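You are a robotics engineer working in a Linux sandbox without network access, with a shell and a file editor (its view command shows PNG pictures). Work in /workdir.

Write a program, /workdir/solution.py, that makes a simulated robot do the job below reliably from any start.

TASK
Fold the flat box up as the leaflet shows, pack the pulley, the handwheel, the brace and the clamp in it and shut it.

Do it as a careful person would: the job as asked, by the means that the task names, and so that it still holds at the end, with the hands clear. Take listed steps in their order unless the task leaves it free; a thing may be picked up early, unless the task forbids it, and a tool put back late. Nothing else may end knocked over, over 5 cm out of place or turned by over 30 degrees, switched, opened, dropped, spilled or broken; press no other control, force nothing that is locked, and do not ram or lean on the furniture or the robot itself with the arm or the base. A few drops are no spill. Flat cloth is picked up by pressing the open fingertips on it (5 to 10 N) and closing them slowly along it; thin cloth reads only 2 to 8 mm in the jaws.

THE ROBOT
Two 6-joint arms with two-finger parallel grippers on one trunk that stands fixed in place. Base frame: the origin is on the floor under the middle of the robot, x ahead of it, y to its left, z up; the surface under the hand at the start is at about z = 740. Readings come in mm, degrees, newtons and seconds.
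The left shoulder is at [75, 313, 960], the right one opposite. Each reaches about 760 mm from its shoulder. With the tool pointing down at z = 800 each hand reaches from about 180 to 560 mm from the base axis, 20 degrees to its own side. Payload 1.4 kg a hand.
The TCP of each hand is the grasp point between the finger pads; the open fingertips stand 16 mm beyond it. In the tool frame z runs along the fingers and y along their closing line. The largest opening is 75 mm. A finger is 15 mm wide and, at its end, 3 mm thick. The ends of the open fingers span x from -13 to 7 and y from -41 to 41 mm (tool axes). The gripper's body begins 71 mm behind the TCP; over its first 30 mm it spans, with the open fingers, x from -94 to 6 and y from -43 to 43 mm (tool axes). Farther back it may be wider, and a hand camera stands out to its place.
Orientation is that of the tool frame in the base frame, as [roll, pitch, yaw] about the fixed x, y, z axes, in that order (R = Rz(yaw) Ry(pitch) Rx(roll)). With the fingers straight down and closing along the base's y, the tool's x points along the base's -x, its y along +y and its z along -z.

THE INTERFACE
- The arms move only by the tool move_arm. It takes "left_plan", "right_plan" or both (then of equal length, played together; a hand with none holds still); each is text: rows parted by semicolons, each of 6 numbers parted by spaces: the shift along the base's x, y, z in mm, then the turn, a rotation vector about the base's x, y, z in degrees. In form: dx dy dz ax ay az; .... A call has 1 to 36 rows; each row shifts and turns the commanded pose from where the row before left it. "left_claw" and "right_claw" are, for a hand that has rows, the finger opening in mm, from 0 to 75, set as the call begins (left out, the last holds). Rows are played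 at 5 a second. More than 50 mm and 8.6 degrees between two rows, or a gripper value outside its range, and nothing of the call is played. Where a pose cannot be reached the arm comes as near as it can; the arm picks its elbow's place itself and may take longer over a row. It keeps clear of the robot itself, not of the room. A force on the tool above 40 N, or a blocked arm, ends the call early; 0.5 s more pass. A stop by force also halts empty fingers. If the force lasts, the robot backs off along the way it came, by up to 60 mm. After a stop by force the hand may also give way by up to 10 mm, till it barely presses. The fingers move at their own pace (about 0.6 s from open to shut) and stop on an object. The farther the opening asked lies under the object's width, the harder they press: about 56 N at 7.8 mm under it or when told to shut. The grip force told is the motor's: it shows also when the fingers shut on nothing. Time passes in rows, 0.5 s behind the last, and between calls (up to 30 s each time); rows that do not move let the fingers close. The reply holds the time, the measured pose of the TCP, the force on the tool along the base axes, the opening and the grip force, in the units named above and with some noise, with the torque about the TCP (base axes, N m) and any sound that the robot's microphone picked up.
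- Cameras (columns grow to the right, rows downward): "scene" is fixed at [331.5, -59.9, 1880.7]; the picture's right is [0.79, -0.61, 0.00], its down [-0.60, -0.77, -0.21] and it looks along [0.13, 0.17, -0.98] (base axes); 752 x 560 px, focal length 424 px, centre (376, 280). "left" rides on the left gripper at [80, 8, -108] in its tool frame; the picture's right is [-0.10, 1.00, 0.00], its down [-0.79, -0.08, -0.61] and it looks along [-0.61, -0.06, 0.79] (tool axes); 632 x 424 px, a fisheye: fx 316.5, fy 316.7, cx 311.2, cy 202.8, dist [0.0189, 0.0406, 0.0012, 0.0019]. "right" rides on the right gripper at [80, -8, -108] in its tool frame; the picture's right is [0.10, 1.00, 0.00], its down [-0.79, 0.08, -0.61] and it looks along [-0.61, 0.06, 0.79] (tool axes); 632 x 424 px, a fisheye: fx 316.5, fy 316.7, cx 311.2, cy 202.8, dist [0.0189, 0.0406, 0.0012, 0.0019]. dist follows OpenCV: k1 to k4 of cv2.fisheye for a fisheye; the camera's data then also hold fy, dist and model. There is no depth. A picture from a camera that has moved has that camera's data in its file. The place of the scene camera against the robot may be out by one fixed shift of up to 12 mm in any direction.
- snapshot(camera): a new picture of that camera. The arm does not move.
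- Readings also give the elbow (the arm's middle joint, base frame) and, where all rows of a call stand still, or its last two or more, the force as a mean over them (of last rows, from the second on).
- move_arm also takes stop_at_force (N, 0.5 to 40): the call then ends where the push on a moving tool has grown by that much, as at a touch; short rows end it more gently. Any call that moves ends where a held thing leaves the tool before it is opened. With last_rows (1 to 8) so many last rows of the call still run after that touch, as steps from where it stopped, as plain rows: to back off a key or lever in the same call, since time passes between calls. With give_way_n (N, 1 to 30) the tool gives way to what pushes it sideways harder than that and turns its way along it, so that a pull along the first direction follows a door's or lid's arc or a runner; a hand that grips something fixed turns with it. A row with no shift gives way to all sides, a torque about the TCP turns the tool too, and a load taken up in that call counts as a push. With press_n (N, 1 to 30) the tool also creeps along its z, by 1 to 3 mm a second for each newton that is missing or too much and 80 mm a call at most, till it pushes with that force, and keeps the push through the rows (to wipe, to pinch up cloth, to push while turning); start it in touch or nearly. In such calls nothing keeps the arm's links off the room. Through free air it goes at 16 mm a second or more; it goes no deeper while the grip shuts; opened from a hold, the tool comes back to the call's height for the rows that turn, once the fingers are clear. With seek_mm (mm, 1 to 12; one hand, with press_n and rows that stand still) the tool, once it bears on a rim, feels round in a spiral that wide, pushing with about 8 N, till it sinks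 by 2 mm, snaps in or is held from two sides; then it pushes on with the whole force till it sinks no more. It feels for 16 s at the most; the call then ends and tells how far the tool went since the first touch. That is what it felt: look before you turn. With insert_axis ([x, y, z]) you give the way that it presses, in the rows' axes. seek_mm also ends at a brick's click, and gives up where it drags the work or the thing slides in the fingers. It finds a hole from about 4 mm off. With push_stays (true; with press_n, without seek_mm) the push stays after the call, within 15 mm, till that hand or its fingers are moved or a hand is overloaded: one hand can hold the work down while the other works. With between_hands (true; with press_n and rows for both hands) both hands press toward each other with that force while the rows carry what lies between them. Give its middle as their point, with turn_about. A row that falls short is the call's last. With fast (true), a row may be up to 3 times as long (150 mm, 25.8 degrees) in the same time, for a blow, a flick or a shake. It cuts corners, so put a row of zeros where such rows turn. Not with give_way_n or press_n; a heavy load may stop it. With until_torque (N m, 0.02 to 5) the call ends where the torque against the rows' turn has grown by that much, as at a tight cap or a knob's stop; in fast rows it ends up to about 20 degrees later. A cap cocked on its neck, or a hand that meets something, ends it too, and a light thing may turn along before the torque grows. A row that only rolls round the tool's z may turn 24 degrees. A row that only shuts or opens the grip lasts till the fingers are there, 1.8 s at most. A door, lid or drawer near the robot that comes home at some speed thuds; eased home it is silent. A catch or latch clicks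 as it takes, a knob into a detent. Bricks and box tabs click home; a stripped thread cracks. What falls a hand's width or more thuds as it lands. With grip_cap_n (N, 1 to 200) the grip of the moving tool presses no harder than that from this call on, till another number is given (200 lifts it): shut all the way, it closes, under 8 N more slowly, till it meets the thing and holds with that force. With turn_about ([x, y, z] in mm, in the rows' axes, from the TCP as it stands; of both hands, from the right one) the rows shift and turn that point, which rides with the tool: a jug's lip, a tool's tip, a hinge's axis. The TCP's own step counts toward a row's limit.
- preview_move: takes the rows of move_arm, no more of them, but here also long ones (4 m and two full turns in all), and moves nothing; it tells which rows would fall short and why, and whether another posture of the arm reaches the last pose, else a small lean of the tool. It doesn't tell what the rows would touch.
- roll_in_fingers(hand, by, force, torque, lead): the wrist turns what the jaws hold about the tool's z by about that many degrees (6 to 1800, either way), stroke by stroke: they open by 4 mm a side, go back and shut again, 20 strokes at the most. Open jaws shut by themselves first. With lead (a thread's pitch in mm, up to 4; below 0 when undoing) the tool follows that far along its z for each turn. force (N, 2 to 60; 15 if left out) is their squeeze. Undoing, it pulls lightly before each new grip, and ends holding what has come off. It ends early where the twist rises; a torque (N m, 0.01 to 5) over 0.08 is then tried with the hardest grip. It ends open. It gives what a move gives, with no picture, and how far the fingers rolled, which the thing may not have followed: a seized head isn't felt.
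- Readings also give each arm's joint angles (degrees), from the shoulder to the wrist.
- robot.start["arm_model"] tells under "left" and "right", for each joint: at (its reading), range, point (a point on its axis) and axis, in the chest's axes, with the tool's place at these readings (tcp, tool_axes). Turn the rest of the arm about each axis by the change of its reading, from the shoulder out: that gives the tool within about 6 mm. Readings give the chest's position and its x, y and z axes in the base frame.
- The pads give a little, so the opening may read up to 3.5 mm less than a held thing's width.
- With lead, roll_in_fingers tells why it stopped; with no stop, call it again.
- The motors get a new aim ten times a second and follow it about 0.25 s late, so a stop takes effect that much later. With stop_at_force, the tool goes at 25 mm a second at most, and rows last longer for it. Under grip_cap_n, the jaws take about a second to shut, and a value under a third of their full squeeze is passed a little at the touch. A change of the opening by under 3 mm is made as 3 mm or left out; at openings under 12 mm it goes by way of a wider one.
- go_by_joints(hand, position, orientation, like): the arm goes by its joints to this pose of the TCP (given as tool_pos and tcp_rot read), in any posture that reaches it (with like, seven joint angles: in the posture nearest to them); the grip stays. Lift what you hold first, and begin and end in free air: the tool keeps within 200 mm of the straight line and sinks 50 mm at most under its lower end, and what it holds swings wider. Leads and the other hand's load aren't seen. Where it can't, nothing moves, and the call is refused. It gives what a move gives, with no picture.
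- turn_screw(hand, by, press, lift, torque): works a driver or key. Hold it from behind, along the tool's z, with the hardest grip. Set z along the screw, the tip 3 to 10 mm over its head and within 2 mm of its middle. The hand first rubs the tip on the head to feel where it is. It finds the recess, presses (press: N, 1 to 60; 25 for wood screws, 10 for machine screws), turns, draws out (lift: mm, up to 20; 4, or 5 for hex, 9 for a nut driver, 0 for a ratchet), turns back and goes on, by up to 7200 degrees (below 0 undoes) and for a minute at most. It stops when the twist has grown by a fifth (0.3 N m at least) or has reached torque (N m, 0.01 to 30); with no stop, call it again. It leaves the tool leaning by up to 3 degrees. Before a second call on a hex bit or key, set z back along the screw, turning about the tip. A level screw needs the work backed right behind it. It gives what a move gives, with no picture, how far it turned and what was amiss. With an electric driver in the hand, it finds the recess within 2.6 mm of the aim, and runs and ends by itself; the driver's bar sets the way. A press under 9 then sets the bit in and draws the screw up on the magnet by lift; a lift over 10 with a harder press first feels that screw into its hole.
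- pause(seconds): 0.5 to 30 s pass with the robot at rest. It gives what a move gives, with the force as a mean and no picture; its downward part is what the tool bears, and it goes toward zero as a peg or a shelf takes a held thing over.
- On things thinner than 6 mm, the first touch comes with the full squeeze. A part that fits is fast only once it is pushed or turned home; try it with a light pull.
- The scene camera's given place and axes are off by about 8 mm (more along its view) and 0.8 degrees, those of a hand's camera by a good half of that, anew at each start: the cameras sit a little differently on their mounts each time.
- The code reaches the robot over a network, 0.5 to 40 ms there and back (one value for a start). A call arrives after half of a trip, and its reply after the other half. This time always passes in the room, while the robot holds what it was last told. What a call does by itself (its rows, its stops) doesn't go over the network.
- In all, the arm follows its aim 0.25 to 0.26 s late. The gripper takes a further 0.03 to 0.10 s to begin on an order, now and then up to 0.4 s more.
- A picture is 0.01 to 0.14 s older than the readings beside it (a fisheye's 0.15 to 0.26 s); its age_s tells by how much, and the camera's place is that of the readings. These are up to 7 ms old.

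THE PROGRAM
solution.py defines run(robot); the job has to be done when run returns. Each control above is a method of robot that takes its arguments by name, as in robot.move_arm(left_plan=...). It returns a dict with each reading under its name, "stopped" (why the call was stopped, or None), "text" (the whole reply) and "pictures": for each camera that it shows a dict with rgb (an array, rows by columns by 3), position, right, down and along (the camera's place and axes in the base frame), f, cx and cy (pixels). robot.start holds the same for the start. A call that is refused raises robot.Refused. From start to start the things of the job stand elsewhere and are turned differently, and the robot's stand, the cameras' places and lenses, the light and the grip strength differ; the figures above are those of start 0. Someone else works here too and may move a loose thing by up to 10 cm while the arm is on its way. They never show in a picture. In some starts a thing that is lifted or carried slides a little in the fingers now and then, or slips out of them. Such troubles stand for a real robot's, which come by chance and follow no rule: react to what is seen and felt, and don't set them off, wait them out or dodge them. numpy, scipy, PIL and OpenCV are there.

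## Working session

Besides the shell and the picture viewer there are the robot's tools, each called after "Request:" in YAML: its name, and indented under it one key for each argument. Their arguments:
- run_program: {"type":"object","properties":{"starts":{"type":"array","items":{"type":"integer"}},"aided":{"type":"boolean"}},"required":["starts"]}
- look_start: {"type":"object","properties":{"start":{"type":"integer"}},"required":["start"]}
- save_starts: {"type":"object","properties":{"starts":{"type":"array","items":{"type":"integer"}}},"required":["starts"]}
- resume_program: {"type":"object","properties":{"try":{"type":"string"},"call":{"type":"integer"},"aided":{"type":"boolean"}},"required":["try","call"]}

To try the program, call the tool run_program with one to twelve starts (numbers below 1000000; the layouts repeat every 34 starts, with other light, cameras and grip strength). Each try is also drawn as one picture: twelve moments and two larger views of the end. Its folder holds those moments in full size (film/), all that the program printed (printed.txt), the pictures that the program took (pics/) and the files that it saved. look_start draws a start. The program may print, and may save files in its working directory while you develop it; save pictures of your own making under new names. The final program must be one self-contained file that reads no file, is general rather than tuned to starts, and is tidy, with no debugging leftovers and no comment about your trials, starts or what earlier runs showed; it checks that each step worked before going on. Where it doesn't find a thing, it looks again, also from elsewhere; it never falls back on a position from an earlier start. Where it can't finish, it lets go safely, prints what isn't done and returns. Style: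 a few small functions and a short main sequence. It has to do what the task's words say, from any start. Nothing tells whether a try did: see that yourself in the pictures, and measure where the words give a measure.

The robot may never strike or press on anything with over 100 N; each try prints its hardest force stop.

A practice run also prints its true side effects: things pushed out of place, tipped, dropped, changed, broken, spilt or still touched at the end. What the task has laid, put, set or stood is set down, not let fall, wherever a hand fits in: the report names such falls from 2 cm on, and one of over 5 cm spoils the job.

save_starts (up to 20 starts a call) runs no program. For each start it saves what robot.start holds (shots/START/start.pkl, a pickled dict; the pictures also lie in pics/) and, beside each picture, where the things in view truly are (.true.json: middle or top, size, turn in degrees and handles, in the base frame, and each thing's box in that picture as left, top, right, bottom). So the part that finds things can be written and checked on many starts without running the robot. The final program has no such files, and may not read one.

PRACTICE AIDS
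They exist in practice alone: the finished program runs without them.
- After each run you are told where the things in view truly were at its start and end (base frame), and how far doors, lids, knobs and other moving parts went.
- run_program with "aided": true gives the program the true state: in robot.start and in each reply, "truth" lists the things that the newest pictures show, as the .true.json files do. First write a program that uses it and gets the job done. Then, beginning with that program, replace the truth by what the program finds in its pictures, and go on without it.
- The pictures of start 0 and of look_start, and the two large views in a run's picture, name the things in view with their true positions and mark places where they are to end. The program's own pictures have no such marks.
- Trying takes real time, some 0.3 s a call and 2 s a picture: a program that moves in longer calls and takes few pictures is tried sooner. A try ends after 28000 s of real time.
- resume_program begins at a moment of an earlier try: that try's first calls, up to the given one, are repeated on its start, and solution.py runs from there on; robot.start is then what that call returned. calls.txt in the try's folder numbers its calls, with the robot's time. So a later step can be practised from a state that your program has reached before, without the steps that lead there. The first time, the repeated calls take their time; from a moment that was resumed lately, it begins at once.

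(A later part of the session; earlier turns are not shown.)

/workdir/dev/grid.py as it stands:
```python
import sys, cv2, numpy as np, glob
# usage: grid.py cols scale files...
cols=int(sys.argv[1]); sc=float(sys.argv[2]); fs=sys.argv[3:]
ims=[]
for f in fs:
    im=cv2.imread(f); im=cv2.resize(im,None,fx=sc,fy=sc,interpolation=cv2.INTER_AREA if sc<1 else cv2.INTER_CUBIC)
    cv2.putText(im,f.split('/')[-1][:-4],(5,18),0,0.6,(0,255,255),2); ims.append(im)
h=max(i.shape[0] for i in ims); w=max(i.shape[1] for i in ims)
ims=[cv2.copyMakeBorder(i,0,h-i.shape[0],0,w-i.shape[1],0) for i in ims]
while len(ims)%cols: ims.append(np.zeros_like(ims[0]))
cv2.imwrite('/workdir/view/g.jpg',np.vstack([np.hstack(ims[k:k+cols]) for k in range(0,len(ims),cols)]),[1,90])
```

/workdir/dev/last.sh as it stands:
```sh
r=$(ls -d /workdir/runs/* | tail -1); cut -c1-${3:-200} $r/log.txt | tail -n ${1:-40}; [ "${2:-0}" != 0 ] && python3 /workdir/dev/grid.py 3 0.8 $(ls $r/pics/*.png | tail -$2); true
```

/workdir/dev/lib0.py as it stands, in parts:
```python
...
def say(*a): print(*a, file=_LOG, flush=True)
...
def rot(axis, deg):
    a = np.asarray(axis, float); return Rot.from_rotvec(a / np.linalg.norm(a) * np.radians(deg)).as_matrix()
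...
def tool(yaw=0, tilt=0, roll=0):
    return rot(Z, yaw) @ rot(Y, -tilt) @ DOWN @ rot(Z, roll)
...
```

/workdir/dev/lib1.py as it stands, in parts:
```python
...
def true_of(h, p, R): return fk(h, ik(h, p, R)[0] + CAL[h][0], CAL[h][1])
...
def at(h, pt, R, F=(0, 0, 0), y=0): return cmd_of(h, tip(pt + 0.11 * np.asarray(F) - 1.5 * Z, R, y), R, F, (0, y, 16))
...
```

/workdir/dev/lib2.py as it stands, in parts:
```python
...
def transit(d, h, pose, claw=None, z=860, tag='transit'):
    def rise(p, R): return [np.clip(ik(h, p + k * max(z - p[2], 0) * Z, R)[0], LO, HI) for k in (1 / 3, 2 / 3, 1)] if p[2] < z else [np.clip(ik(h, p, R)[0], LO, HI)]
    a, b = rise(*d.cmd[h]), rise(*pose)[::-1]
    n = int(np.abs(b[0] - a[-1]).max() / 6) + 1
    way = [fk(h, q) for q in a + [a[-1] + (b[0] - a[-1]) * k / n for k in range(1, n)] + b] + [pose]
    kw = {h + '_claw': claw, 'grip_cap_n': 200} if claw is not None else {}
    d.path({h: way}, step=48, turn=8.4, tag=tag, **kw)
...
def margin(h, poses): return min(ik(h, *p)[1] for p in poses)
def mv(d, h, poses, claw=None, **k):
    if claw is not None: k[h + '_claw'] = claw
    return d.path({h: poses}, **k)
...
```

Request:
resume_program:
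  try: "024_start5"
  call: 8
  aided: true

```text
start 5: the program ran to its end; ended at 153 s after 70 calls; force stops 2, the hardest at 47 N; side effects: none; picture: runs/032_start5/film.png
truly, at the start (base frame, mm): flat box middle [483.0, -30.0, 741.0], turned 174.0 degrees; pulley middle [395.0, 237.0, 753.0], turned 27.0 degrees; flat box inside top [483.0, -31.0, 743.0], turned 174.0 degrees; handwheel middle [465.0, 272.0, 753.0], turned 37.0 degrees; brace middle [360.0, 306.0, 753.0], turned 19.0 degrees; clamp middle [429.0, 342.0, 753.0], turned 52.0 degrees; order tray middle [412.0, 289.0, 745.0], turned 27.0 degrees; flat box right side middle [363.0, -16.0, 741.0], turned to 0.0 degrees (shut 90.0, open 0.0); flat box right back ear middle [351.0, -123.0, 741.0], turned to 0.0 degrees (shut 90.0, open 0.0); flat box right front ear middle [375.0, 93.0, 741.0], turned to -0.0 degrees (shut 90.0, open 0.0); flat box right lid wing middle [349.0, -230.0, 741.0], turned to 0.0 degrees (shut 90.0, open 0.0); flat box inner wall middle [501.0, 132.0, 741.0], turned to 0.0 degrees (shut 90.0, open 0.0); flat box back wall middle [471.0, -137.0, 741.0], turned to -0.0 degrees (shut 90.0, open 0.0); flat box wall top middle [498.0, 105.0, 741.0], turned to -0.0 degrees (shut 90.0, open 0.0); flat box front wall middle [495.0, 78.0, 741.0], turned to -0.0 degrees (shut 90.0, open 0.0); flat box lid middle [459.0, -240.0, 741.0], turned to 0.0 degrees (shut 90.0, open 0.0)
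truly, at the end (base frame, mm): flat box middle [391.0, -130.0, 742.0], turned 172.0 degrees; pulley middle [395.0, 237.0, 753.0], turned 27.0 degrees; flat box inside top [391.0, -132.0, 743.0], turned 172.0 degrees; handwheel middle [465.0, 272.0, 753.0], turned 37.0 degrees; brace middle [360.0, 306.0, 753.0], turned 19.0 degrees; clamp middle [429.0, 342.0, 753.0], turned 52.0 degrees; flat box lid flap middle [347.0, -437.0, 742.0], turned to 0.4 degrees (shut 90.0, open 0.0); flat box right lid wing middle [251.0, -326.0, 742.0], turned to 0.2 degrees (shut 90.0, open 0.0); flat box lid middle [361.0, -339.0, 741.0], turned to 0.0 degrees (shut 90.0, open 0.0); folded teal t-shirt middle [461.0, -641.0, 771.0], turned -89.0 degrees; folded teal t-shirt middle [470.0, -637.0, 750.0], turned -91.0 degrees; flat box left lid wing middle [469.0, -358.0, 746.0], turned to 14.6 degrees (shut 90.0, open 0.0); order tray middle [412.0, 289.0, 745.0], turned 27.0 degrees; flat box right back ear middle [261.0, -220.0, 756.0], turned to 0.3 degrees (shut 90.0, open 0.0); flat box back wall middle [376.0, -237.0, 742.0], turned to -0.0 degrees (shut 90.0, open 0.0); flat box left back ear middle [489.0, -253.0, 757.0], turned to 0.2 degrees (shut 90.0, open 0.0)
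truly, parts that move: flat box right side turns from 90 (shut) to 0 (open) degrees: 0 at the start, 0 to 72.5 on the way, 37.4 at the end; flat box right back ear turns from 90 (shut) to 0 (open) degrees: 0 at the start, 0 to 0.4 on the way, 0.3 at the end; flat box right front ear turns from 90 (shut) to 0 (open) degrees: -0 at the start, -0 to 0.2 on the way, 0.1 at the end; flat box right lid wing turns from 90 (shut) to 0 (open) degrees: 0 at the start, 0 to 0.2 on the way, 0.2 at the end; flat box inner wall turns from 90 (shut) to 0 (open) degrees: 0 at the start, 0 to 0 on the way, -0 at the end; flat box back wall turns from 90 (shut) to 0 (open) degrees: -0 at the start, -0.2 to 0.4 on the way, -0 at the end; flat box wall top turns from 90 (shut) to 0 (open) degrees: -0 at the start, -0 to -0 on the way, -0 at the end; flat box front wall turns from 90 (shut) to 0 (open) degrees: -0 at the start, -0 to 0.4 on the way, 0.2 at the end
```

```bash
cd /workdir; sh dev/last.sh 100 | sed 's/  */ /g' | grep -v -e transit -e ' up ' -e ' home '
```

```text
far margin 30 lean 0 90
10 far touch r tip [-110 28 0] F [ 6 1 -3] w 74.9 g 0 
11 far touch r tip [-102 28 0] F [ 9 4 -3] w 74.9 g 0 
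12 far pin r tip [-104 29 -3] F [ 2 0 -20] w 74.9 g 0 
13 far pinch r tip [-104 29 -4] F [ 1 0 -22] w 70.9 g 19 
14 far lift r tip [-98 30 4] F [ 4 1 -28] w 68.8 g 11 {'left side': 26.5}
15 far rel r tip [-106 31 -6] F [ 0 2 -28] w 74.9 g 0 {'left side': 6.5}
16 far pinch r tip [-104 30 -6] F [ 2 2 -30] w 69.5 g 5 
17 far lift r tip [-100 29 0] F [ 4 2 -28] w 67.7 g 4 {'left side': 26.0}
18 far lift r tip [-94 31 3] F [ 4 1 -29] w 64.8 g 4 {'left side': 43.3}
19 far lift r tip [-92 31 8] F [ 4 2 -23] w 56.2 g 6 {'left side': 56.3}
20 far rel r tip [-111 30 -8] F [ 1 1 -30] w 74.9 g 0 {'left side': 25.4}
21 far pinch r tip [-107 30 -8] F [ 2 2 -29] w 61.9 g 5 
22 far lift r tip [-102 30 -3] F [ 2 1 -28] w 56.9 g 0 {'left side': 40.7}
23 far lift r tip [-97 30 1] F [ 2 0 -29] w 51.5 g 0 {'left side': 56.2}
24 far lift r tip [-96 30 4] F [ 3 0 -26] w 46.8 g 2 {'left side': 70.3}
25 far curl r tip [-97 29 5] F [ 4 1 -23] w 41.0 g 7 {'left side': 67.8}
26 far curl r tip [-97 30 5] F [ -1 -1 -26] w 40.0 g 10 {'left side': 69.8}
27 far curl r tip [-97 30 5] F [ 1 -1 -26] w 40.0 g 9 {'left side': 72.8}
28 far curl r tip [-97 30 7] F [ 1 1 -23] w 40.0 g 8 {'left side': 75.8}
29 far curl r tip [-97 30 8] F [ 0 1 -24] w 39.6 g 7 {'left side': 78.6}
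30 far release r tip [-121 31 31] F [-7 -4 0] w 74.9 g 0 {'left side': 41.8}
 box [ 388. -127.] 174.0 tilt 0
near margin 12 lean 0 -90
35 near touch r tip [101 28 -1] F [0 4 0] w 74.9 g 1 
36 near pin r tip [102 28 -3] F [ -3 2 -21] w 74.9 g 1 
37 near pinch r tip [103 28 -3] F [ -6 1 -24] w 73.4 g 12 
38 near lift r tip [100 28 8] F [ -8 2 -29] w 71.3 g 9 {'right side': 27.2}
39 near rel r tip [105 30 -4] F [ -3 1 -28] w 74.9 g 0 {'right side': 6.9}
40 near pinch r tip [104 29 -5] F [ -7 0 -28] w 73.4 g 10 
41 near lift r tip [101 29 3] F [ -7 2 -30] w 71.3 g 22 {'right side': 25.5}
42 near lift r tip [97 28 10] F [ -2 3 -31] w 67.7 g 6 {'right side': 44.0}
43 near lift r tip [93 29 15] F [ -1 3 -25] w 60.1 g 5 {'right side': 60.1}
44 near rel r tip [108 29 -4] F [ -3 2 -27] w 74.9 g 0 {'right side': 26.2}
45 near pinch r tip [105 29 -4] F [ -8 2 -28] w 69.8 g 8 
46 near lift r tip [101 29 4] F [ -6 1 -28] w 64.4 g 0 {'right side': 36.3}
47 near lift r tip [98 29 9] F [ -5 -1 -28] w 59.0 g 0 {'right side': 53.6}
48 near lift r tip [93 29 13] F [ -5 -1 -27] w 53.6 g 0 {'right side': 69.8}
49 near curl r tip [93 28 13] F [ -9 -1 -22] w 45.0 g 4 {'right side': 66.6}
50 near curl r tip [93 28 13] F [ -6 0 -24] w 41.4 g 12 {'right side': 64.7}
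51 near curl r tip [92 28 13] F [ -5 0 -24] w 41.4 g 11 {'right side': 67.2}
52 near curl r tip [92 29 14] F [ -5 0 -23] w 41.0 g 10 {'right side': 69.8}
53 near curl r tip [91 29 15] F [ -5 0 -22] w 41.0 g 10 {'right side': 72.5}
54 near release r tip [115 31 29] F [3 2 0] w 74.9 g 0 {'right side': 37.4}
 box [ 405. -130.] 173.0 tilt 0
fw margin 25 lean 0 -90
59 fw touch r tip [-96 230 -1] F [-2 1 -3] w 74.9 g 0 
60 fw touch r tip [-91 230 -1] F [ 5 0 -3] w 74.9 g 0 
61 fw pin r tip [-93 230 -3] F [ -5 0 -20] w 74.5 g 0 
62 fw pinch r tip [-93 231 -4] F [ 3 1 -23] w 69.1 g 13 
63 fw lift r tip [-85 231 3] F [ 3 1 -26] w 65.9 g 14 {'left lid wing': 31.9}
64 fw rel r tip [-94 230 -6] F [ 1 -1 -30] w 74.9 g 0 {'left lid wing': 10.4}
65 fw pinch r tip [-92 229 -7] F [ 2 -2 -29] w 68.4 g 10 
66 fw lift r tip [-88 230 -1] F [ 4 -1 -28] w 64.1 g 12 {'left lid wing': 33.9}
67 fw lift r tip [-84 230 3] F [ 3 -1 -28] w 58.3 g 1 {'left lid wing': 54.1}
68 fw lift r tip [-81 229 6] F [ 1 0 -28] w 54.7 g 0 {'left lid wing': 64.8}
69 fw curl STOP r tip [-93 229 17] F [ 0 1 -4] w 45.0 g 0 stopped in row 5 (right hand): the held thing left the tool; the commanded pose {'left lid wing': 32.0}
70 fw curl r tip [-81 227 3] F [ -3 -1 -31] w 40.7 g 0 
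71 fw curl STOP r tip [-93 225 14] F [-1 -1 -5] w 37.4 g 0 stopped in row 2 (right hand): the force on the tool passed its limit at 47 N (t 
72 fw curl STOP r tip [-91 221 11] F [ 1 0 -5] w 26.3 g 0 stopped in row 4 (right hand): the force on the tool passed its limit at 45 N (t 
73 fw curl r tip [-80 220 -3] F [-10 -1 -31] w 18.7 g 0 
74 fw flat r tip [-81 222 -8] F [ 4 0 -28] w 20.5 g 2 {'left lid wing': 6.1}
75 fw release r tip [-82 226 7] F [-4 0 -1] w 39.6 g 0 {'left lid wing': 10.0}
 box [ 391. -130.] 172.0 tilt 0
```

```bash
cd /workdir; ls dev; wc -l dev/lib*.py; cat dev/lib0.py
```

```text
V.pkl
V2.pkl
armfit.py
armfit2.py
bundle.py
common.py
e1.py
e10.py
e2.py
e3.py
e4.py
e5.py
e6.py
e7.py
e8.py
e9.py
fit0.py
grid.py
kin.py
last.sh
lib0.py
lib1.py
lib2.py
mk.sh
montage.py
prim.py
t.py
top.py
   88 dev/lib0.py
   24 dev/lib1.py
   74 dev/lib2.py
  186 total
import numpy as np, cv2, pickle, time
_LOG = open('log.txt', 'w') if __name__ != '__main__' else None
def say(*a): print(*a, file=_LOG, flush=True)
from scipy.spatial.transform import Rotation as Rot
np.set_printoptions(precision=1, suppress=True, linewidth=200)
HANDS = ('left', 'right')
def rot(axis, deg):
    a = np.asarray(axis, float); return Rot.from_rotvec(a / np.linalg.norm(a) * np.radians(deg)).as_matrix()
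def rpy(v): return Rot.from_euler('xyz', v, degrees=True).as_matrix()
def rvec(R): return np.degrees(Rot.from_matrix(R).as_rotvec())
X, Y, Z = np.eye(3)
DOWN = np.diag([-1., 1., -1.])
def tool(yaw=0, tilt=0, roll=0):
    return rot(Z, yaw) @ rot(Y, -tilt) @ DOWN @ rot(Z, roll)
class Dev:
    def __init__(s, robot):
        s.r = robot; s.last = robot.start; s.n = 0; s.log = []
        s.cmd = {h: s.pose(h) for h in HANDS} if 'left_tool_pos' in s.last else {}
    def pose(s, h): return np.array(s.last[h + '_tool_pos'], float), rpy(s.last[h + '_tcp_rot'])
    def note(s, rep, tag=''):
        s.last = {**s.last, **rep}; s.n += 1; s.log.append((tag, {k: v for k, v in rep.items() if k != 'pictures'}, s.n, dict(s.cmd)))
    def resume(s, run, n):
        L = pickle.load(open('/workdir/runs/%s/log.pkl' % run, 'rb')); s.n = n
        for e in L:
            if e[2] <= n: s.cmd = dict(e[3]); s.last = {**s.last, **e[1]}; s.log.append(e)
    def show(s, h, tag=''):
        p, R = s.pose(h); c, C = s.cmd[h]
        say(s.n, tag, h[0], 'e', (p - c).round().astype(int), 'F', np.round(s.last[h + '_contact_force']).astype(int), 'w', s.last[h + '_gripper_width'], 'g', s.last[h + '_grip_force'], s.last['stopped'] or '', [l for l in s.last['text'].split('\n') if 'reach' in l or 'sound' in l or 'heard' in l] or '', angles(s) if 'truth' in s.last else '')
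    def path(s, ways, step=40, turn=8, hold=0, tag='', **kw):
        """ways: hand -> list of (p,R)"""
        K = max(len(w) for w in ways.values())
        rows = {h: [] for h in ways}
        for k in range(K):
            seg = {}
            for h, w in ways.items():
                p, R = w[min(k, len(w) - 1)]; p0, R0 = s.cmd[h]
                p = p0 if p is None else np.asarray(p, float); R = R0 if R is None else R
                seg[h] = np.r_[p - p0, rvec(R @ R0.T)]; s.cmd[h] = (p, R)
            n = max(1, *[int(np.ceil(max(np.linalg.norm(d[:3]) / step, np.linalg.norm(d[3:]) / turn) - 1e-6)) for d in seg.values()])
            for h in ways: rows[h] += [seg[h] / n] * n
        for h in ways: rows[h] += [np.zeros(6)] * hold
        N = len(rows[h])
        for i in range(0, N, 36):
            a = {h + '_plan': '; '.join(' '.join('%.3f' % v for v in r) for r in rows[h][i:i + 36]) for h in ways}
            rep = s.r.move_arm(**a, **kw); s.note(rep, tag)
            if rep['stopped'] or 'out of reach' in rep['text']:
                for h in ways: s.show(h, tag + ' STOP')
                for h in ways: s.cmd[h] = s.pose(h)
                return rep
        for h in ways: s.show(h, tag)
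        return rep
    def go(s, h, p=None, R=None, claw=None, **kw):
        if claw is not None: kw[h + '_claw'] = claw
        return s.path({h: [(p, R)]}, **kw)
    def by(s, h, d, **kw): return s.go(h, s.cmd[h][0] + np.asarray(d, float), **kw)
    def snap(s, cam, tag=''):
        rep = s.r.snapshot(camera=cam); s.note(rep, 'snap ' + cam + ' ' + tag); return rep
    def save(s): pickle.dump(s.log, open('log.pkl', 'wb'))
def ik(h, p, R):
    """joint angles (6) and smallest margin to limits"""
    m = 1 if h == 'left' else -1
    W = np.asarray(p, float) - R @ [44, 0, 166.3] - [60, 300 * m, 960]
    a = np.arctan2(W[1], W[0]); L = rot(Z, -np.degrees(a)) @ R
    z = L[:, 2]; s5 = np.arcsin(np.clip(z[1], -1, 1)); t = np.arctan2(z[0], -z[2])
    r = np.hypot(W[0], W[1]) - 20 - 74 * np.sin(t); zz = W[2] + 74 * np.cos(t)
    l1, l2 = 264., np.hypot(245, 60); D = np.hypot(r, zz)
    c = (D * D - l1 * l1 - l2 * l2) / (2 * l1 * l2)
    e = np.arccos(np.clip(c, -1, 1))
    q2 = np.arctan2(r, zz) - np.arctan2(l2 * np.sin(e), l1 + l2 * np.cos(e))
    q3 = e + np.arctan2(60, 245); q4 = np.pi - t - q2 - q3
    B = (rot(Y, -np.degrees(t)) @ rot(X, np.degrees(s5)) @ DOWN).T @ L
    q6 = np.arctan2(B[1, 0], B[0, 0])
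    q = np.degrees([-m * a, q2, q3, q4, np.pi / 2 + m * s5, -m * q6])
    lo = np.array([-148, -88, 16, -88, 2, -118]); hi = np.array([173, 118, 175, 88, 178, 118])
    return q, min(np.min(q - lo), np.min(hi - q), (l1 + l2 - D) * (1 if c > 1 else 10))
def things(d): return {t['name']: t for t in d.last['truth']}
def angles(d): return {n[9:]: t['now'] for n, t in things(d).items() if 'now' in t and abs(t['now']) > 1.5}
class Box:
    def __init__(s, d):
        T = things(d); b = T['flat box']; s.c = np.array([*b['centre'][:2], 740.]); s.yaw = b['yaw']
        M = {'right side': (96.5, 0), 'left side': (-96.5, 0), 'front wall': (0, -84), 'back wall': (0, 84)}
        P = [(complex(*v), complex(*T['flat box ' + n]['pivot'][:2])) for n, v in M.items() if 'flat box ' + n in T] + [(0, complex(*s.c[:2]))]
        if len(P) > 3:
            P = np.array(P); m = P.mean(0); e = np.sum((P[:, 1] - m[1]) * np.conj(P[:, 0] - m[0])); e /= abs(e); c = m[1] - e * m[0]
            s.yaw = np.degrees(np.angle(e)); s.c = np.array([c.real, c.imag, 740.])
        s.R = rot(Z, s.yaw)
    def __call__(s, x, y, z): return s.c + s.R @ [x, y, z]
def tip(p, R, y=0): return np.asarray(p, float) - R @ [0, y, 16]
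```

```bash
cd /workdir; cat dev/lib1.py; cat dev/lib2.py; cat dev/e10.py; cat dev/mk.sh dev/last.sh
```

```text
CAL = {'left': (np.array([0, .4, 1.2, -1.9, .7, 2.3]), np.array([-1.8, -3.1, -.1, .4, -1.1, .4, -1.2, -.3])),
       'right': (np.array([.3, -.1, .2, -2.7, .4, 2.4]), np.array([-7.3, -2.7, -5.1, -.2, -.4, -.7, -3.5, -.2]))}
KJ = np.array([400, 400, 400, 18, 18, 18.]) / 1.2
def fk(h, q, e=np.zeros(8)):
    m = 1 if h == 'left' else -1
    R = Rot.from_rotvec(np.radians([e[3], e[4], 0])).as_matrix() @ rot(Z, -m * q[0]); p = np.array([60, 300. * m, 919]) + e[:3] + R @ [20, 0, 41]
    R = R @ rot(Y, q[1]); p = p + R @ [0, 0, 264 + e[5]]
    R = R @ rot(Y, q[2] - 90); p = p + R @ [245 + e[6], 0, 60]
    R = R @ rot(Y, q[3] - 90); p = p + R @ [0, 0, -74 - e[7]]
    R = R @ rot(X, m * (q[4] - 90)) @ rot(Z, m * q[5]) @ DOWN
    return p + R @ [44, 0, 166.3], R
def true_of(h, p, R): return fk(h, ik(h, p, R)[0] + CAL[h][0], CAL[h][1])
def jac(h, q, pt=(0, 0, 16)):
    f = lambda q: (lambda p, R: p + R @ pt)(*fk(h, q))
    return np.array([(f(q + 0.01 * e) - f(q)) / np.radians(0.01) / 1e3 for e in np.eye(6)]).T
def cmd_of(h, p, R, F=(0, 0, 0), pt=(0, 0, 16)):
    c, C = np.array(p, float), R
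    for _ in range(3):
        t, T = true_of(h, c, C); c, C = c + p - t, R @ T.T @ C
    q = ik(h, c, C)[0]
    return fk(h, q + np.degrees(jac(h, q, pt).T @ np.asarray(F, float) / KJ))
def at(h, pt, R, F=(0, 0, 0), y=0): return cmd_of(h, tip(pt + 0.11 * np.asarray(F) - 1.5 * Z, R, y), R, F, (0, y, 16))
def where(d, B, h):
    p, R = true_of(h, *d.pose(h)); return B.R.T @ (p + R @ [0, 0, 16] - B.c)
def show(s, h, tag=''):
    p, R = true_of(h, *s.pose(h)); B = s.B; t = B.R.T @ (p + R @ [0, 0, 16] - B.c)
    extra = [l.strip()[:150] for l in s.last['text'].split('\n') if 'reach' in l or 'sound' in l.lower() or 'heard' in l or 'click' in l]
    A = angles(s); ch = {k: v for k, v in A.items() if abs(v - s.A.get(k, 0)) > 1}; s.A.update(ch)
    say(s.n, tag, h[0], 'tip', t.round().astype(int), 'F', np.round(-B.R.T @ s.last[h + '_contact_force']).astype(int), 'w', s.last[h + '_gripper_width'], 'g', round(s.last[h + '_grip_force']), (s.last['stopped'] or '')[:80], extra or '', ch or '')
Dev.show = show; Dev.A = {}
def look(d):
    d.snap('scene'); d.B = Box(d); say('   box', d.B.c[:2], round(d.B.yaw, 1), 'tilt', things(d)['flat box']['tilt']); return d.B
LO = np.array([-148, -88, 16, -88, 2, -118]) + 3; HI = np.array([173, 118, 175, 88, 178, 118]) - 3
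def transit(d, h, pose, claw=None, z=860, tag='transit'):
    def rise(p, R): return [np.clip(ik(h, p + k * max(z - p[2], 0) * Z, R)[0], LO, HI) for k in (1 / 3, 2 / 3, 1)] if p[2] < z else [np.clip(ik(h, p, R)[0], LO, HI)]
    a, b = rise(*d.cmd[h]), rise(*pose)[::-1]
    n = int(np.abs(b[0] - a[-1]).max() / 6) + 1
    way = [fk(h, q) for q in a + [a[-1] + (b[0] - a[-1]) * k / n for k in range(1, n)] + b] + [pose]
    kw = {h + '_claw': claw, 'grip_cap_n': 200} if claw is not None else {}
    d.path({h: way}, step=48, turn=8.4, tag=tag, **kw)
def home(d, h):
    m = 1 if h == 'left' else -1
    transit(d, h, (np.array([250, 500. * m, 940]), tool(30 * m)), tag='home')
def margin(h, poses): return min(ik(h, *p)[1] for p in poses)
def mv(d, h, poses, claw=None, **k):
    if claw is not None: k[h + '_claw'] = claw
    return d.path({h: poses}, **k)
def drag(d, B, goal):
    R = tool(0); a = B(0, 40, 3); b = a + np.r_[goal - B.c[:2], 0]; e = (b - a) / np.linalg.norm(b - a)
    transit(d, 'right', at('right', a + 15 * Z, R), 75)
    mv(d, 'right', [at('right', a, R), at('right', a, R, -9 * Z)], step=6, hold=1, tag='press')
    mv(d, 'right', [at('right', p, R, -9 * Z + 5 * e) for p in (a, (a + b) / 2, b)] + [at('right', b, R, -9 * Z)], step=12, hold=1, tag='drag')
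    mv(d, 'right', [at('right', b, R), at('right', b + 40 * Z, R)], step=12, tag='lift')
def crease(d, B, H, u, L, name, h='right', F=23, last=178):
    v = np.cross(Z, u); yaw = np.degrees(np.arctan2(u[1], u[0])); a = L - 77; r = L - 12
    def pose(x, z, phi, y, fx=0, fz=0): return at(h, H + x * u + z * Z, rot(v, -phi) @ R0, fx * u + fz * Z, y=s * y)
    def arc(th, r, off=0): e = np.radians(th); return r * np.cos(e) + off * np.sin(e), 1.5 + r * np.sin(e) - off * np.cos(e)
    opts = []
    for lean in (0, -10, 10, -20, 20, -30, 30):
        for k in (90, -90):
            R0 = rot(u, lean) @ tool(yaw + k); s = np.sign(R0[:, 1] @ u)
            m = margin(h, [pose(a, 3, -3.5, -37.5, 0, -F), pose(a, 3, 30, -30, -5, -F), pose(a, 3, 46, -12, -5, 6 - F)])
            opts.append((min(m, 5) - abs(lean) / 30 + m / 1e3, m, lean, k, R0, s))
    _, m, lean, k, R0, s = max(opts, key=lambda o: o[0]); say(name, 'margin', round(m), 'lean', lean, k)
    go = lambda poses, claw=None, tag='', **k: mv(d, h, poses, claw, tag=name + ' ' + tag, **k)
    W = lambda: d.last[h + '_gripper_width']
    def finger(y):
        p, R = true_of(h, *d.pose(h)); return p + R @ [0, s * y * W() / 2, 16]
    def pinned(A, phi, w, f, fx=-4):
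        R = rot(v, -phi) @ R0; return cmd_of(h, tip(A, R, -s * w / 2), R, fx * u - f * Z, (0, -s * w / 2, 16))
    def tilt(p0, p1, w, n, cap, f=25, tag='lift', fx=-4, more=2):
        A, w1 = finger(-1), W()
        go([pinned(A, p0 + (p1 - p0) * k, w1 + (w - w1) * k, f, fx) for k in np.linspace(0, 1, n + 1)[1:]], min(75, w - more), tag=tag, grip_cap_n=cap)
    transit(d, h, pose(L + 7, 30, -5, 37.5), 75)
    go([pose(L + 7, 5, -5, 37.5), pose(L + 7, -1, -5, 37.5, 0, -3), pose(L - 6, -1, -5, 37.5, -1, -3)], tag='touch', step=5)
    e = (finger(1) - H) @ u
    if e > L - 4: go([pose(2 * L - 13 - e, -1, -5, 37.5, -1, -3)], tag='touch', step=5); e = (finger(1) - H) @ u
    H = H + (e - L) * u
    go([pose(L, -1, -3, 37.5, -2, -3)] + [pose(L - 75, 3, -3, -37.5, -3, -6 * j) for j in (1, 2, 3)], tag='pin', step=8)
    for k, top in enumerate((15, 32, 32) if L > 45 else (15, 32)):
        tilt(-3, -3, 72, 5 if k else 3, 8 if k else 11, 25 if k else 20, 'pinch', more=14); w0 = W()
        if k == 0: tilt(-3, top, w0 - 4, 11, 13)
        else:
            for p0, p1, w in ((-3, 10, 3), (10, 21, 7), (21, 32, 12)): tilt(p0, p1, min(W() - 2, w0 - w), 6, 8)
        if k == 2 or k == 1 and L < 45: break
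        A = finger(-1)
        go([pinned(A, p, 75, 25, -1) for p in np.linspace(top, -3, 5)], 75, 'rel', grip_cap_n=200, turn=6)
    w1 = W(); end = 17 if L > 45 else 23; p0 = 32
    for k in np.linspace(0, 1, 6)[1:]:
        p1 = 32 + 15 * k ** .8; tilt(p0, p1, max(W() - 8, w1 + (end - w1) * k), 5, 10, 25 - 6 * k, 'curl'); p0 = p1
    x = (finger(-1) - H) @ u; r = W()
    if L < 45:
        H = H + (x + (W() + 1) / .68) * u
        go([pose(*arc(th, r, 1.5), phi, W() / 2, fx, fz) for th, phi, fx, fz in ((138, 42, -4, -13), (145, 30, -4, -13), (155, 18, -3, -14), (167, 8, -2, -16), (178, 2, 0, -20))], tag='flat', step=6, turn=5, hold=2)
        go([pose(*arc(th, r, 1.5), 2, W() / 2, fx, fz) for th, fx, fz in ((160, -2, -12), (140, -3, -7), (120, -2, -3), (100, 0, 0), (80, 0, 0))], 40, tag='release', step=10)
    else:
        go([pose(x, 3, 46, -25, 0, -10), pose(x, 3, 30, -37.5, 0, -10), pose(x, 3, 20, -37.5), pose(x, 25, 10, -37.5)], 75, 'release', grip_cap_n=200)
    go([pose(6, 80, 0, 0)], tag='up', hold=1)
def run(robot):
    d = Dev(robot); d.resume('024_start5', 8); d.B = B = Box(d)
    crease(d, B, B(-96.5, 30, 0), -B.R[:, 0], 48.2, 'far'); home(d, 'right'); B = look(d)
    crease(d, B, B(96.5, 30, 0), B.R[:, 0], 48.2, 'near'); home(d, 'right'); B = look(d)
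    crease(d, B, B(-93.5, 227, 0), -B.R[:, 0], 38.3, 'fw'); home(d, 'right'); B = look(d)
    d.save()
cd /workdir; cat dev/lib0.py dev/lib1.py dev/lib2.py "$@" > solution.py
r=$(ls -d /workdir/runs/* | tail -1); cut -c1-${3:-200} $r/log.txt | tail -n ${1:-40}; [ "${2:-0}" != 0 ] && python3 /workdir/dev/grid.py 3 0.8 $(ls $r/pics/*.png | tail -$2); true
```

```bash
cd /workdir; ls; ls start0 start0/pics; cat dev/prim.py; cat dev/e5.py; ls runs/032_start5 runs/032_start5/film
```

```text
dev
log.txt
pics
runs
shots
solution.py
start0
view
start0:
pics

start0/pics:
000_left.json
000_left.png
000_right.json
000_right.png
000_scene.json
000_scene.png
def crease(d, B, H, u, L, name, h='right', lean=0):
    """H hinge point on table (base), u outward unit"""
    v = np.cross(Z, u); yaw = np.degrees(np.arctan2(u[1], u[0]))
    R0 = max((rot(u, lean) @ tool(yaw + k) for k in (90, -90)), key=lambda R: min(118 - abs(ik(h, tip(H, rot(v, -a) @ R), rot(v, -a) @ R)[0][5]) for a in (-10, 45)))
    s = np.sign(R0[:, 1] @ u)
    def P(x, z): return H + x * u + (z - 1.5) * Z
    def pose(x, z, phi, y, fx=0, fz=0): return at(h, P(x, z), rot(v, -phi) @ R0, fx * u + fz * Z, y=s * y)
    def go(poses, claw=None, tag='', **k):
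        if claw is not None: k[h + '_claw'] = claw
        d.path({h: poses}, tag=name + ' ' + tag, **k)
        p, Q = true_of(h, *d.pose(h)); w = d.last[h + '_gripper_width']; C = Box(d); Hn = C.c + C.R @ B.R.T @ (H - B.c)
        f = lambda y: np.array([(p + Q @ [0, s * y, 16] - Hn) @ u, (p + Q @ [0, s * y, 16] - Hn)[2] + 1.5])
        say('     A', f(-w / 2), 'B', f(w / 2), 'moved', round((Hn - H) @ u))
    a = L + 5 - 75; F = 26
    go([pose(a, 70, -3.5, -37.5), pose(a, 10, -3.5, -37.5)], 75, 'hover', grip_cap_n=12)
    go([pose(a, 3, -3.5, -37.5)] + [pose(a, 3, -3.5, -37.5, 0, -F * k / 3) for k in (1, 2, 3)], tag='pin', step=6, hold=1)
    for top, w0 in ((15, 69), (25, 68)):
        go([pose(a, 3, -3.5, -w0 / 2, 0, -F)], w0 - (12 if top < 20 else 22), 'pinch', hold=7)
        go([pose(a, 3, phi, -(w0 - (phi + 3.5) ** 2 / (110 if top < 20 else 70)) / 2, -2, -F) for phi in np.linspace(-3.5, top, 6)[1:]], tag='lift', turn=2.5, hold=1)
        go([pose(a, 3, top, -37.5, 0, -F)], 75, 'open', hold=0)
        if top < 20: go([pose(a, 3, phi, -37.5, 0, -F) for phi in (8, -3)], tag='back', turn=5)
    go([pose(a, 3, 25, -37.5), pose(a, 12, 10, -37.5)], tag='unpin', step=8)
    ex = L * np.cos(np.radians(25))
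    go([pose(ex + 8, 30, -10, 22), pose(ex + 6, 3.5, -10, 22)], 44, 'straddle', hold=1, grip_cap_n=200)
    go([pose(ex - 10, 7.5, -10, 0)], 26, 'close', hold=1)
    go([pose(ex - 10, 7.5, -10, 0)], 0, 'close', grip_cap_n=20, hold=6)
    r = L - 12
    def arc(th, r, off=0): e = np.radians(th); return r * np.cos(e) + off * np.sin(e), 1.5 + r * np.sin(e) - off * np.cos(e)
    go([pose(ex - 13, 13, -10, 0)], tag='rise', step=2, hold=2)
    go([pose(*arc(80, r), -10, 0)], tag='rise', step=2, hold=3)
    go([pose(*arc(th, r), th - 90, 0, 0, -3) for th in range(85, 136, 10)], 0, 'turn', grip_cap_n=200, turn=5, hold=1)
    go([pose(*arc(135, r), 45, 0, -4, -10)], tag='load', step=5)
    go([pose(*arc(137, r, 1.5), 42, 12, -4, -11)], 24, 'open', hold=1)
    go([pose(*arc(th, r, 1.5), phi, 12, fx, fz) for th, phi, fx, fz in ((145, 30, -4, -12), (155, 18, -3, -13), (167, 8, -2, -15), (178, 2, 0, -20))], tag='flat', step=6, turn=5, hold=2)
    d.snap(h)
    go([pose(*arc(th, r, 1.5), 2, 12, fx, fz) for th, fx, fz in ((160, -2, -12), (140, -3, -7), (120, -2, -3), (100, 0, 0), (80, 0, 0))], tag='release', step=10)
    go([pose(6, 80, 0, 0)], tag='up', hold=1)
def run(robot):
    d = Dev(robot); d.n = 21
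    d.by('right', [0, -10, 80], hold=1); d.cmd['right'] = d.pose('right'); d.snap('scene'); B = Box(d); B.yaw = 173.9; B.R = rot(Z, B.yaw)
    u = B.R[:, 1]; v = np.cross(Z, u)
    R0 = tool(B.yaw - 180)
    d.go('right', *at('right', B(0, 360, 60), rot(v, -45) @ R0 if 0 else rot(v, 45) @ R0), claw=0)
    L = tool(-55, 45)
    d.go('left', *at('left', B(0, 190, 80), L), claw=60); d.go('left', *at('left', B(0, 190, 2), L), step=15)
    d.go('left', *at('left', B(0, 190, 0), L, -18 * Z), step=4, hold=1)
    B = Box(d); B.yaw = 173.9; B.R = rot(Z, B.yaw); say(B.c)
    def g(th, r=28, f=0):
        e = rot(v, -th) @ u; n = np.cross(e, v); lean = np.interp(th, [30, 90, 150], [50, 35, 0])
        return at('right', B(0, 290, 1.5) + r * e - 4 * n, rot(v, lean) @ R0, f * n)
    d.go('right', *at('right', B(0, 345, 7), rot(v, 50) @ R0))
    for top in (90, 120, 150, 180):
        d.path({'right': [g(th, f=min(8, th / 10)) for th in range(15, top + 1, 15)]}, step=10, hold=2, tag='top%d' % top); say(Box(d).c)
        d.snap('right')
        d.path({'right': [g(th) for th in list(range(top - 30, 14, -15)) + [15]]}, step=20, hold=2, tag='free')
    rep = robot.pause(seconds=20); d.note(rep); say(angles(d))
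    d.save()
runs/032_start5:
calls.txt
film
film.png
log.pkl
log.txt
pics
printed.txt
solution.py

runs/032_start5/film:
00_17s.png
01_24s.png
02_41s.png
03_53s.png
04_65s.png
05_72s.png
06_91s.png
07_102s.png
08_110s.png
09_124s.png
10_147s.png
11_153s.png
```

View /workdir/start0/pics/000_scene.png

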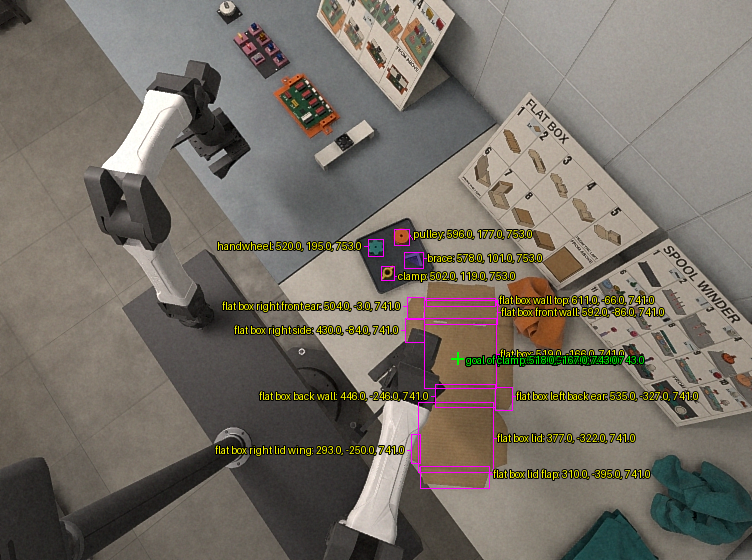

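```bash
cd /workdir; python3 - <<'E'
s=open('dev/lib2.py').read()
i=s.index('def crease')
open('dev/lib2.py','w').write(s[:i])
open('dev/old_crease.py','w').write(s[i:])
E
cat > dev/lib3.py <<'E'
def crease(d, B, H, u, L, name, h='right', F=22):
    v = np.cross(Z, u); yaw = np.degrees(np.arctan2(u[1], u[0])); a = L - 77
    def pose(x, z, phi, y, fx=0, fz=0): return at(h, H + x * u + z * Z, rot(v, -phi) @ R0, fx * u + fz * Z, y=s * y)
    def arc(th, r, off=0): e = np.radians(th); return r * np.cos(e) + off * np.sin(e), 1.5 + r * np.sin(e) - off * np.cos(e)
    opts = []
    for lean in (0, -10, 10, -20, 20, -30, 30):
        for k in (90, -90):
            R0 = rot(u, lean) @ tool(yaw + k); s = np.sign(R0[:, 1] @ u)
            m = margin(h, [pose(a, 3, -3.5, -37.5, 0, -F), pose(a, 3, 30, -30, -5, -F), pose(a, 3, 46, -12, -5, 6 - F)])
            opts.append((min(m, 5) - abs(lean) / 30 + m / 1e3, m, lean, k, R0, s))
    _, m, lean, k, R0, s = max(opts, key=lambda o: o[0]); say(name, 'margin', round(m), 'lean', lean, k)
    go = lambda poses, claw=None, tag='', **k: mv(d, h, poses, claw, tag=name + ' ' + tag, **k)
    W = lambda: d.last[h + '_gripper_width']
    def finger(y):
        p, R = true_of(h, *d.pose(h)); return (p + R @ [0, s * y * W() / 2, 16] - H) @ u
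    def tilt(p0, p1, w, n, cap, tag='lift', fx=-3, more=2, f=F):
        w1 = W(); go([pose(a, 3, p0 + (p1 - p0) * k, -(w1 + (w - w1) * k) / 2, fx, -f) for k in np.linspace(0, 1, n + 1)[1:]], min(75, w - more), tag=tag, grip_cap_n=cap); say('      A', round(finger(-1)))
    transit(d, h, pose(L + 7, 30, -5, 37.5), 75)
    go([pose(L + 7, 5, -5, 37.5), pose(L + 7, -1, -5, 37.5, 0, -3), pose(L - 6, -1, -5, 37.5, -1, -3)], tag='touch', step=5)
    e = finger(1)
    if e > L - 4: go([pose(2 * L - 13 - e, -1, -5, 37.5, -1, -3)], tag='touch', step=5); e = finger(1)
    H = H + (e - L) * u
    go([pose(L, -1, -3, 37.5, -2, -3)] + [pose(L - 75, 3, -3, -37.5, -3, -6 * j) for j in (1, 2, 3)], tag='pin', step=8)
    a = finger(-1)
    for k in range(5):
        tilt(-3, -3, 72, 5 if k else 3, 8 if k else 11, 'pinch', more=14, f=F if k else F - 3); w0 = W()
        if k == 0: top = 15; tilt(-3, top, w0 - 4, 11, 13)
        else:
            top = 25; tilt(-3, top, w0 - 11, 13, 8, more=4)
            w1 = W(); tilt(top, top, w1 - 10, 8, 9, 'try')
            if W() < w1 - 6: break
        go([pose(a, 3, p, -37.5, -1, -F) for p in np.linspace(top, -3, 5)], 75, 'rel', grip_cap_n=200, turn=6)
    flat = lambda phi: -a * np.cos(np.radians(phi)) + 3
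    tilt(top, top, flat(top) + 3, int((W() - flat(top)) / 1.5) + 2, 10, 'close', more=0)
    tilt(top, 46, flat(46), 8, 12, 'curl', more=0); tilt(46, 46, flat(46) - 4, 5, 14, 'curl', more=0)
    r = min(L - 10, -a * .72 + 2)
    if L < 45:
        go([pose(*arc(th, r, 1.5), phi, W() / 2, fx, fz) for th, phi, fx, fz in ((140, 42, -4, -14), (147, 30, -4, -13), (157, 18, -3, -14), (167, 8, -2, -16), (178, 2, 0, -20))], tag='flat', step=6, turn=5, hold=2)
        go([pose(*arc(th, r, 1.5), 2, W() / 2, fx, fz) for th, fx, fz in ((160, -2, -12), (140, -3, -7), (120, -2, -3), (100, 0, 0), (80, 0, 0))], 40, tag='release', step=10)
    else:
        go([pose(a, 3, 46, -25, 0, -14), pose(a, 3, 30, -37.5, 0, -10), pose(a, 3, 20, -37.5), pose(a, 25, 10, -37.5)], 75, 'release', grip_cap_n=200)
    go([pose(6, 80, 0, 0)], tag='up', hold=1)
E
cat > dev/mk.sh <<'E'
cd /workdir; cat dev/lib0.py dev/lib1.py dev/lib2.py dev/lib3.py "$@" > solution.py
E
cat > dev/l.sh <<'E'
sh /workdir/dev/last.sh ${1:-100} ${2:-0} 220 | sed 's/  */ /g' | grep -v -e transit -e ' up ' -e ' home ' | tr -d "'" | sed -z 's/ *\n A / A/g'
E
sh dev/mk.sh dev/e10.py
```

```text
(no output)
```

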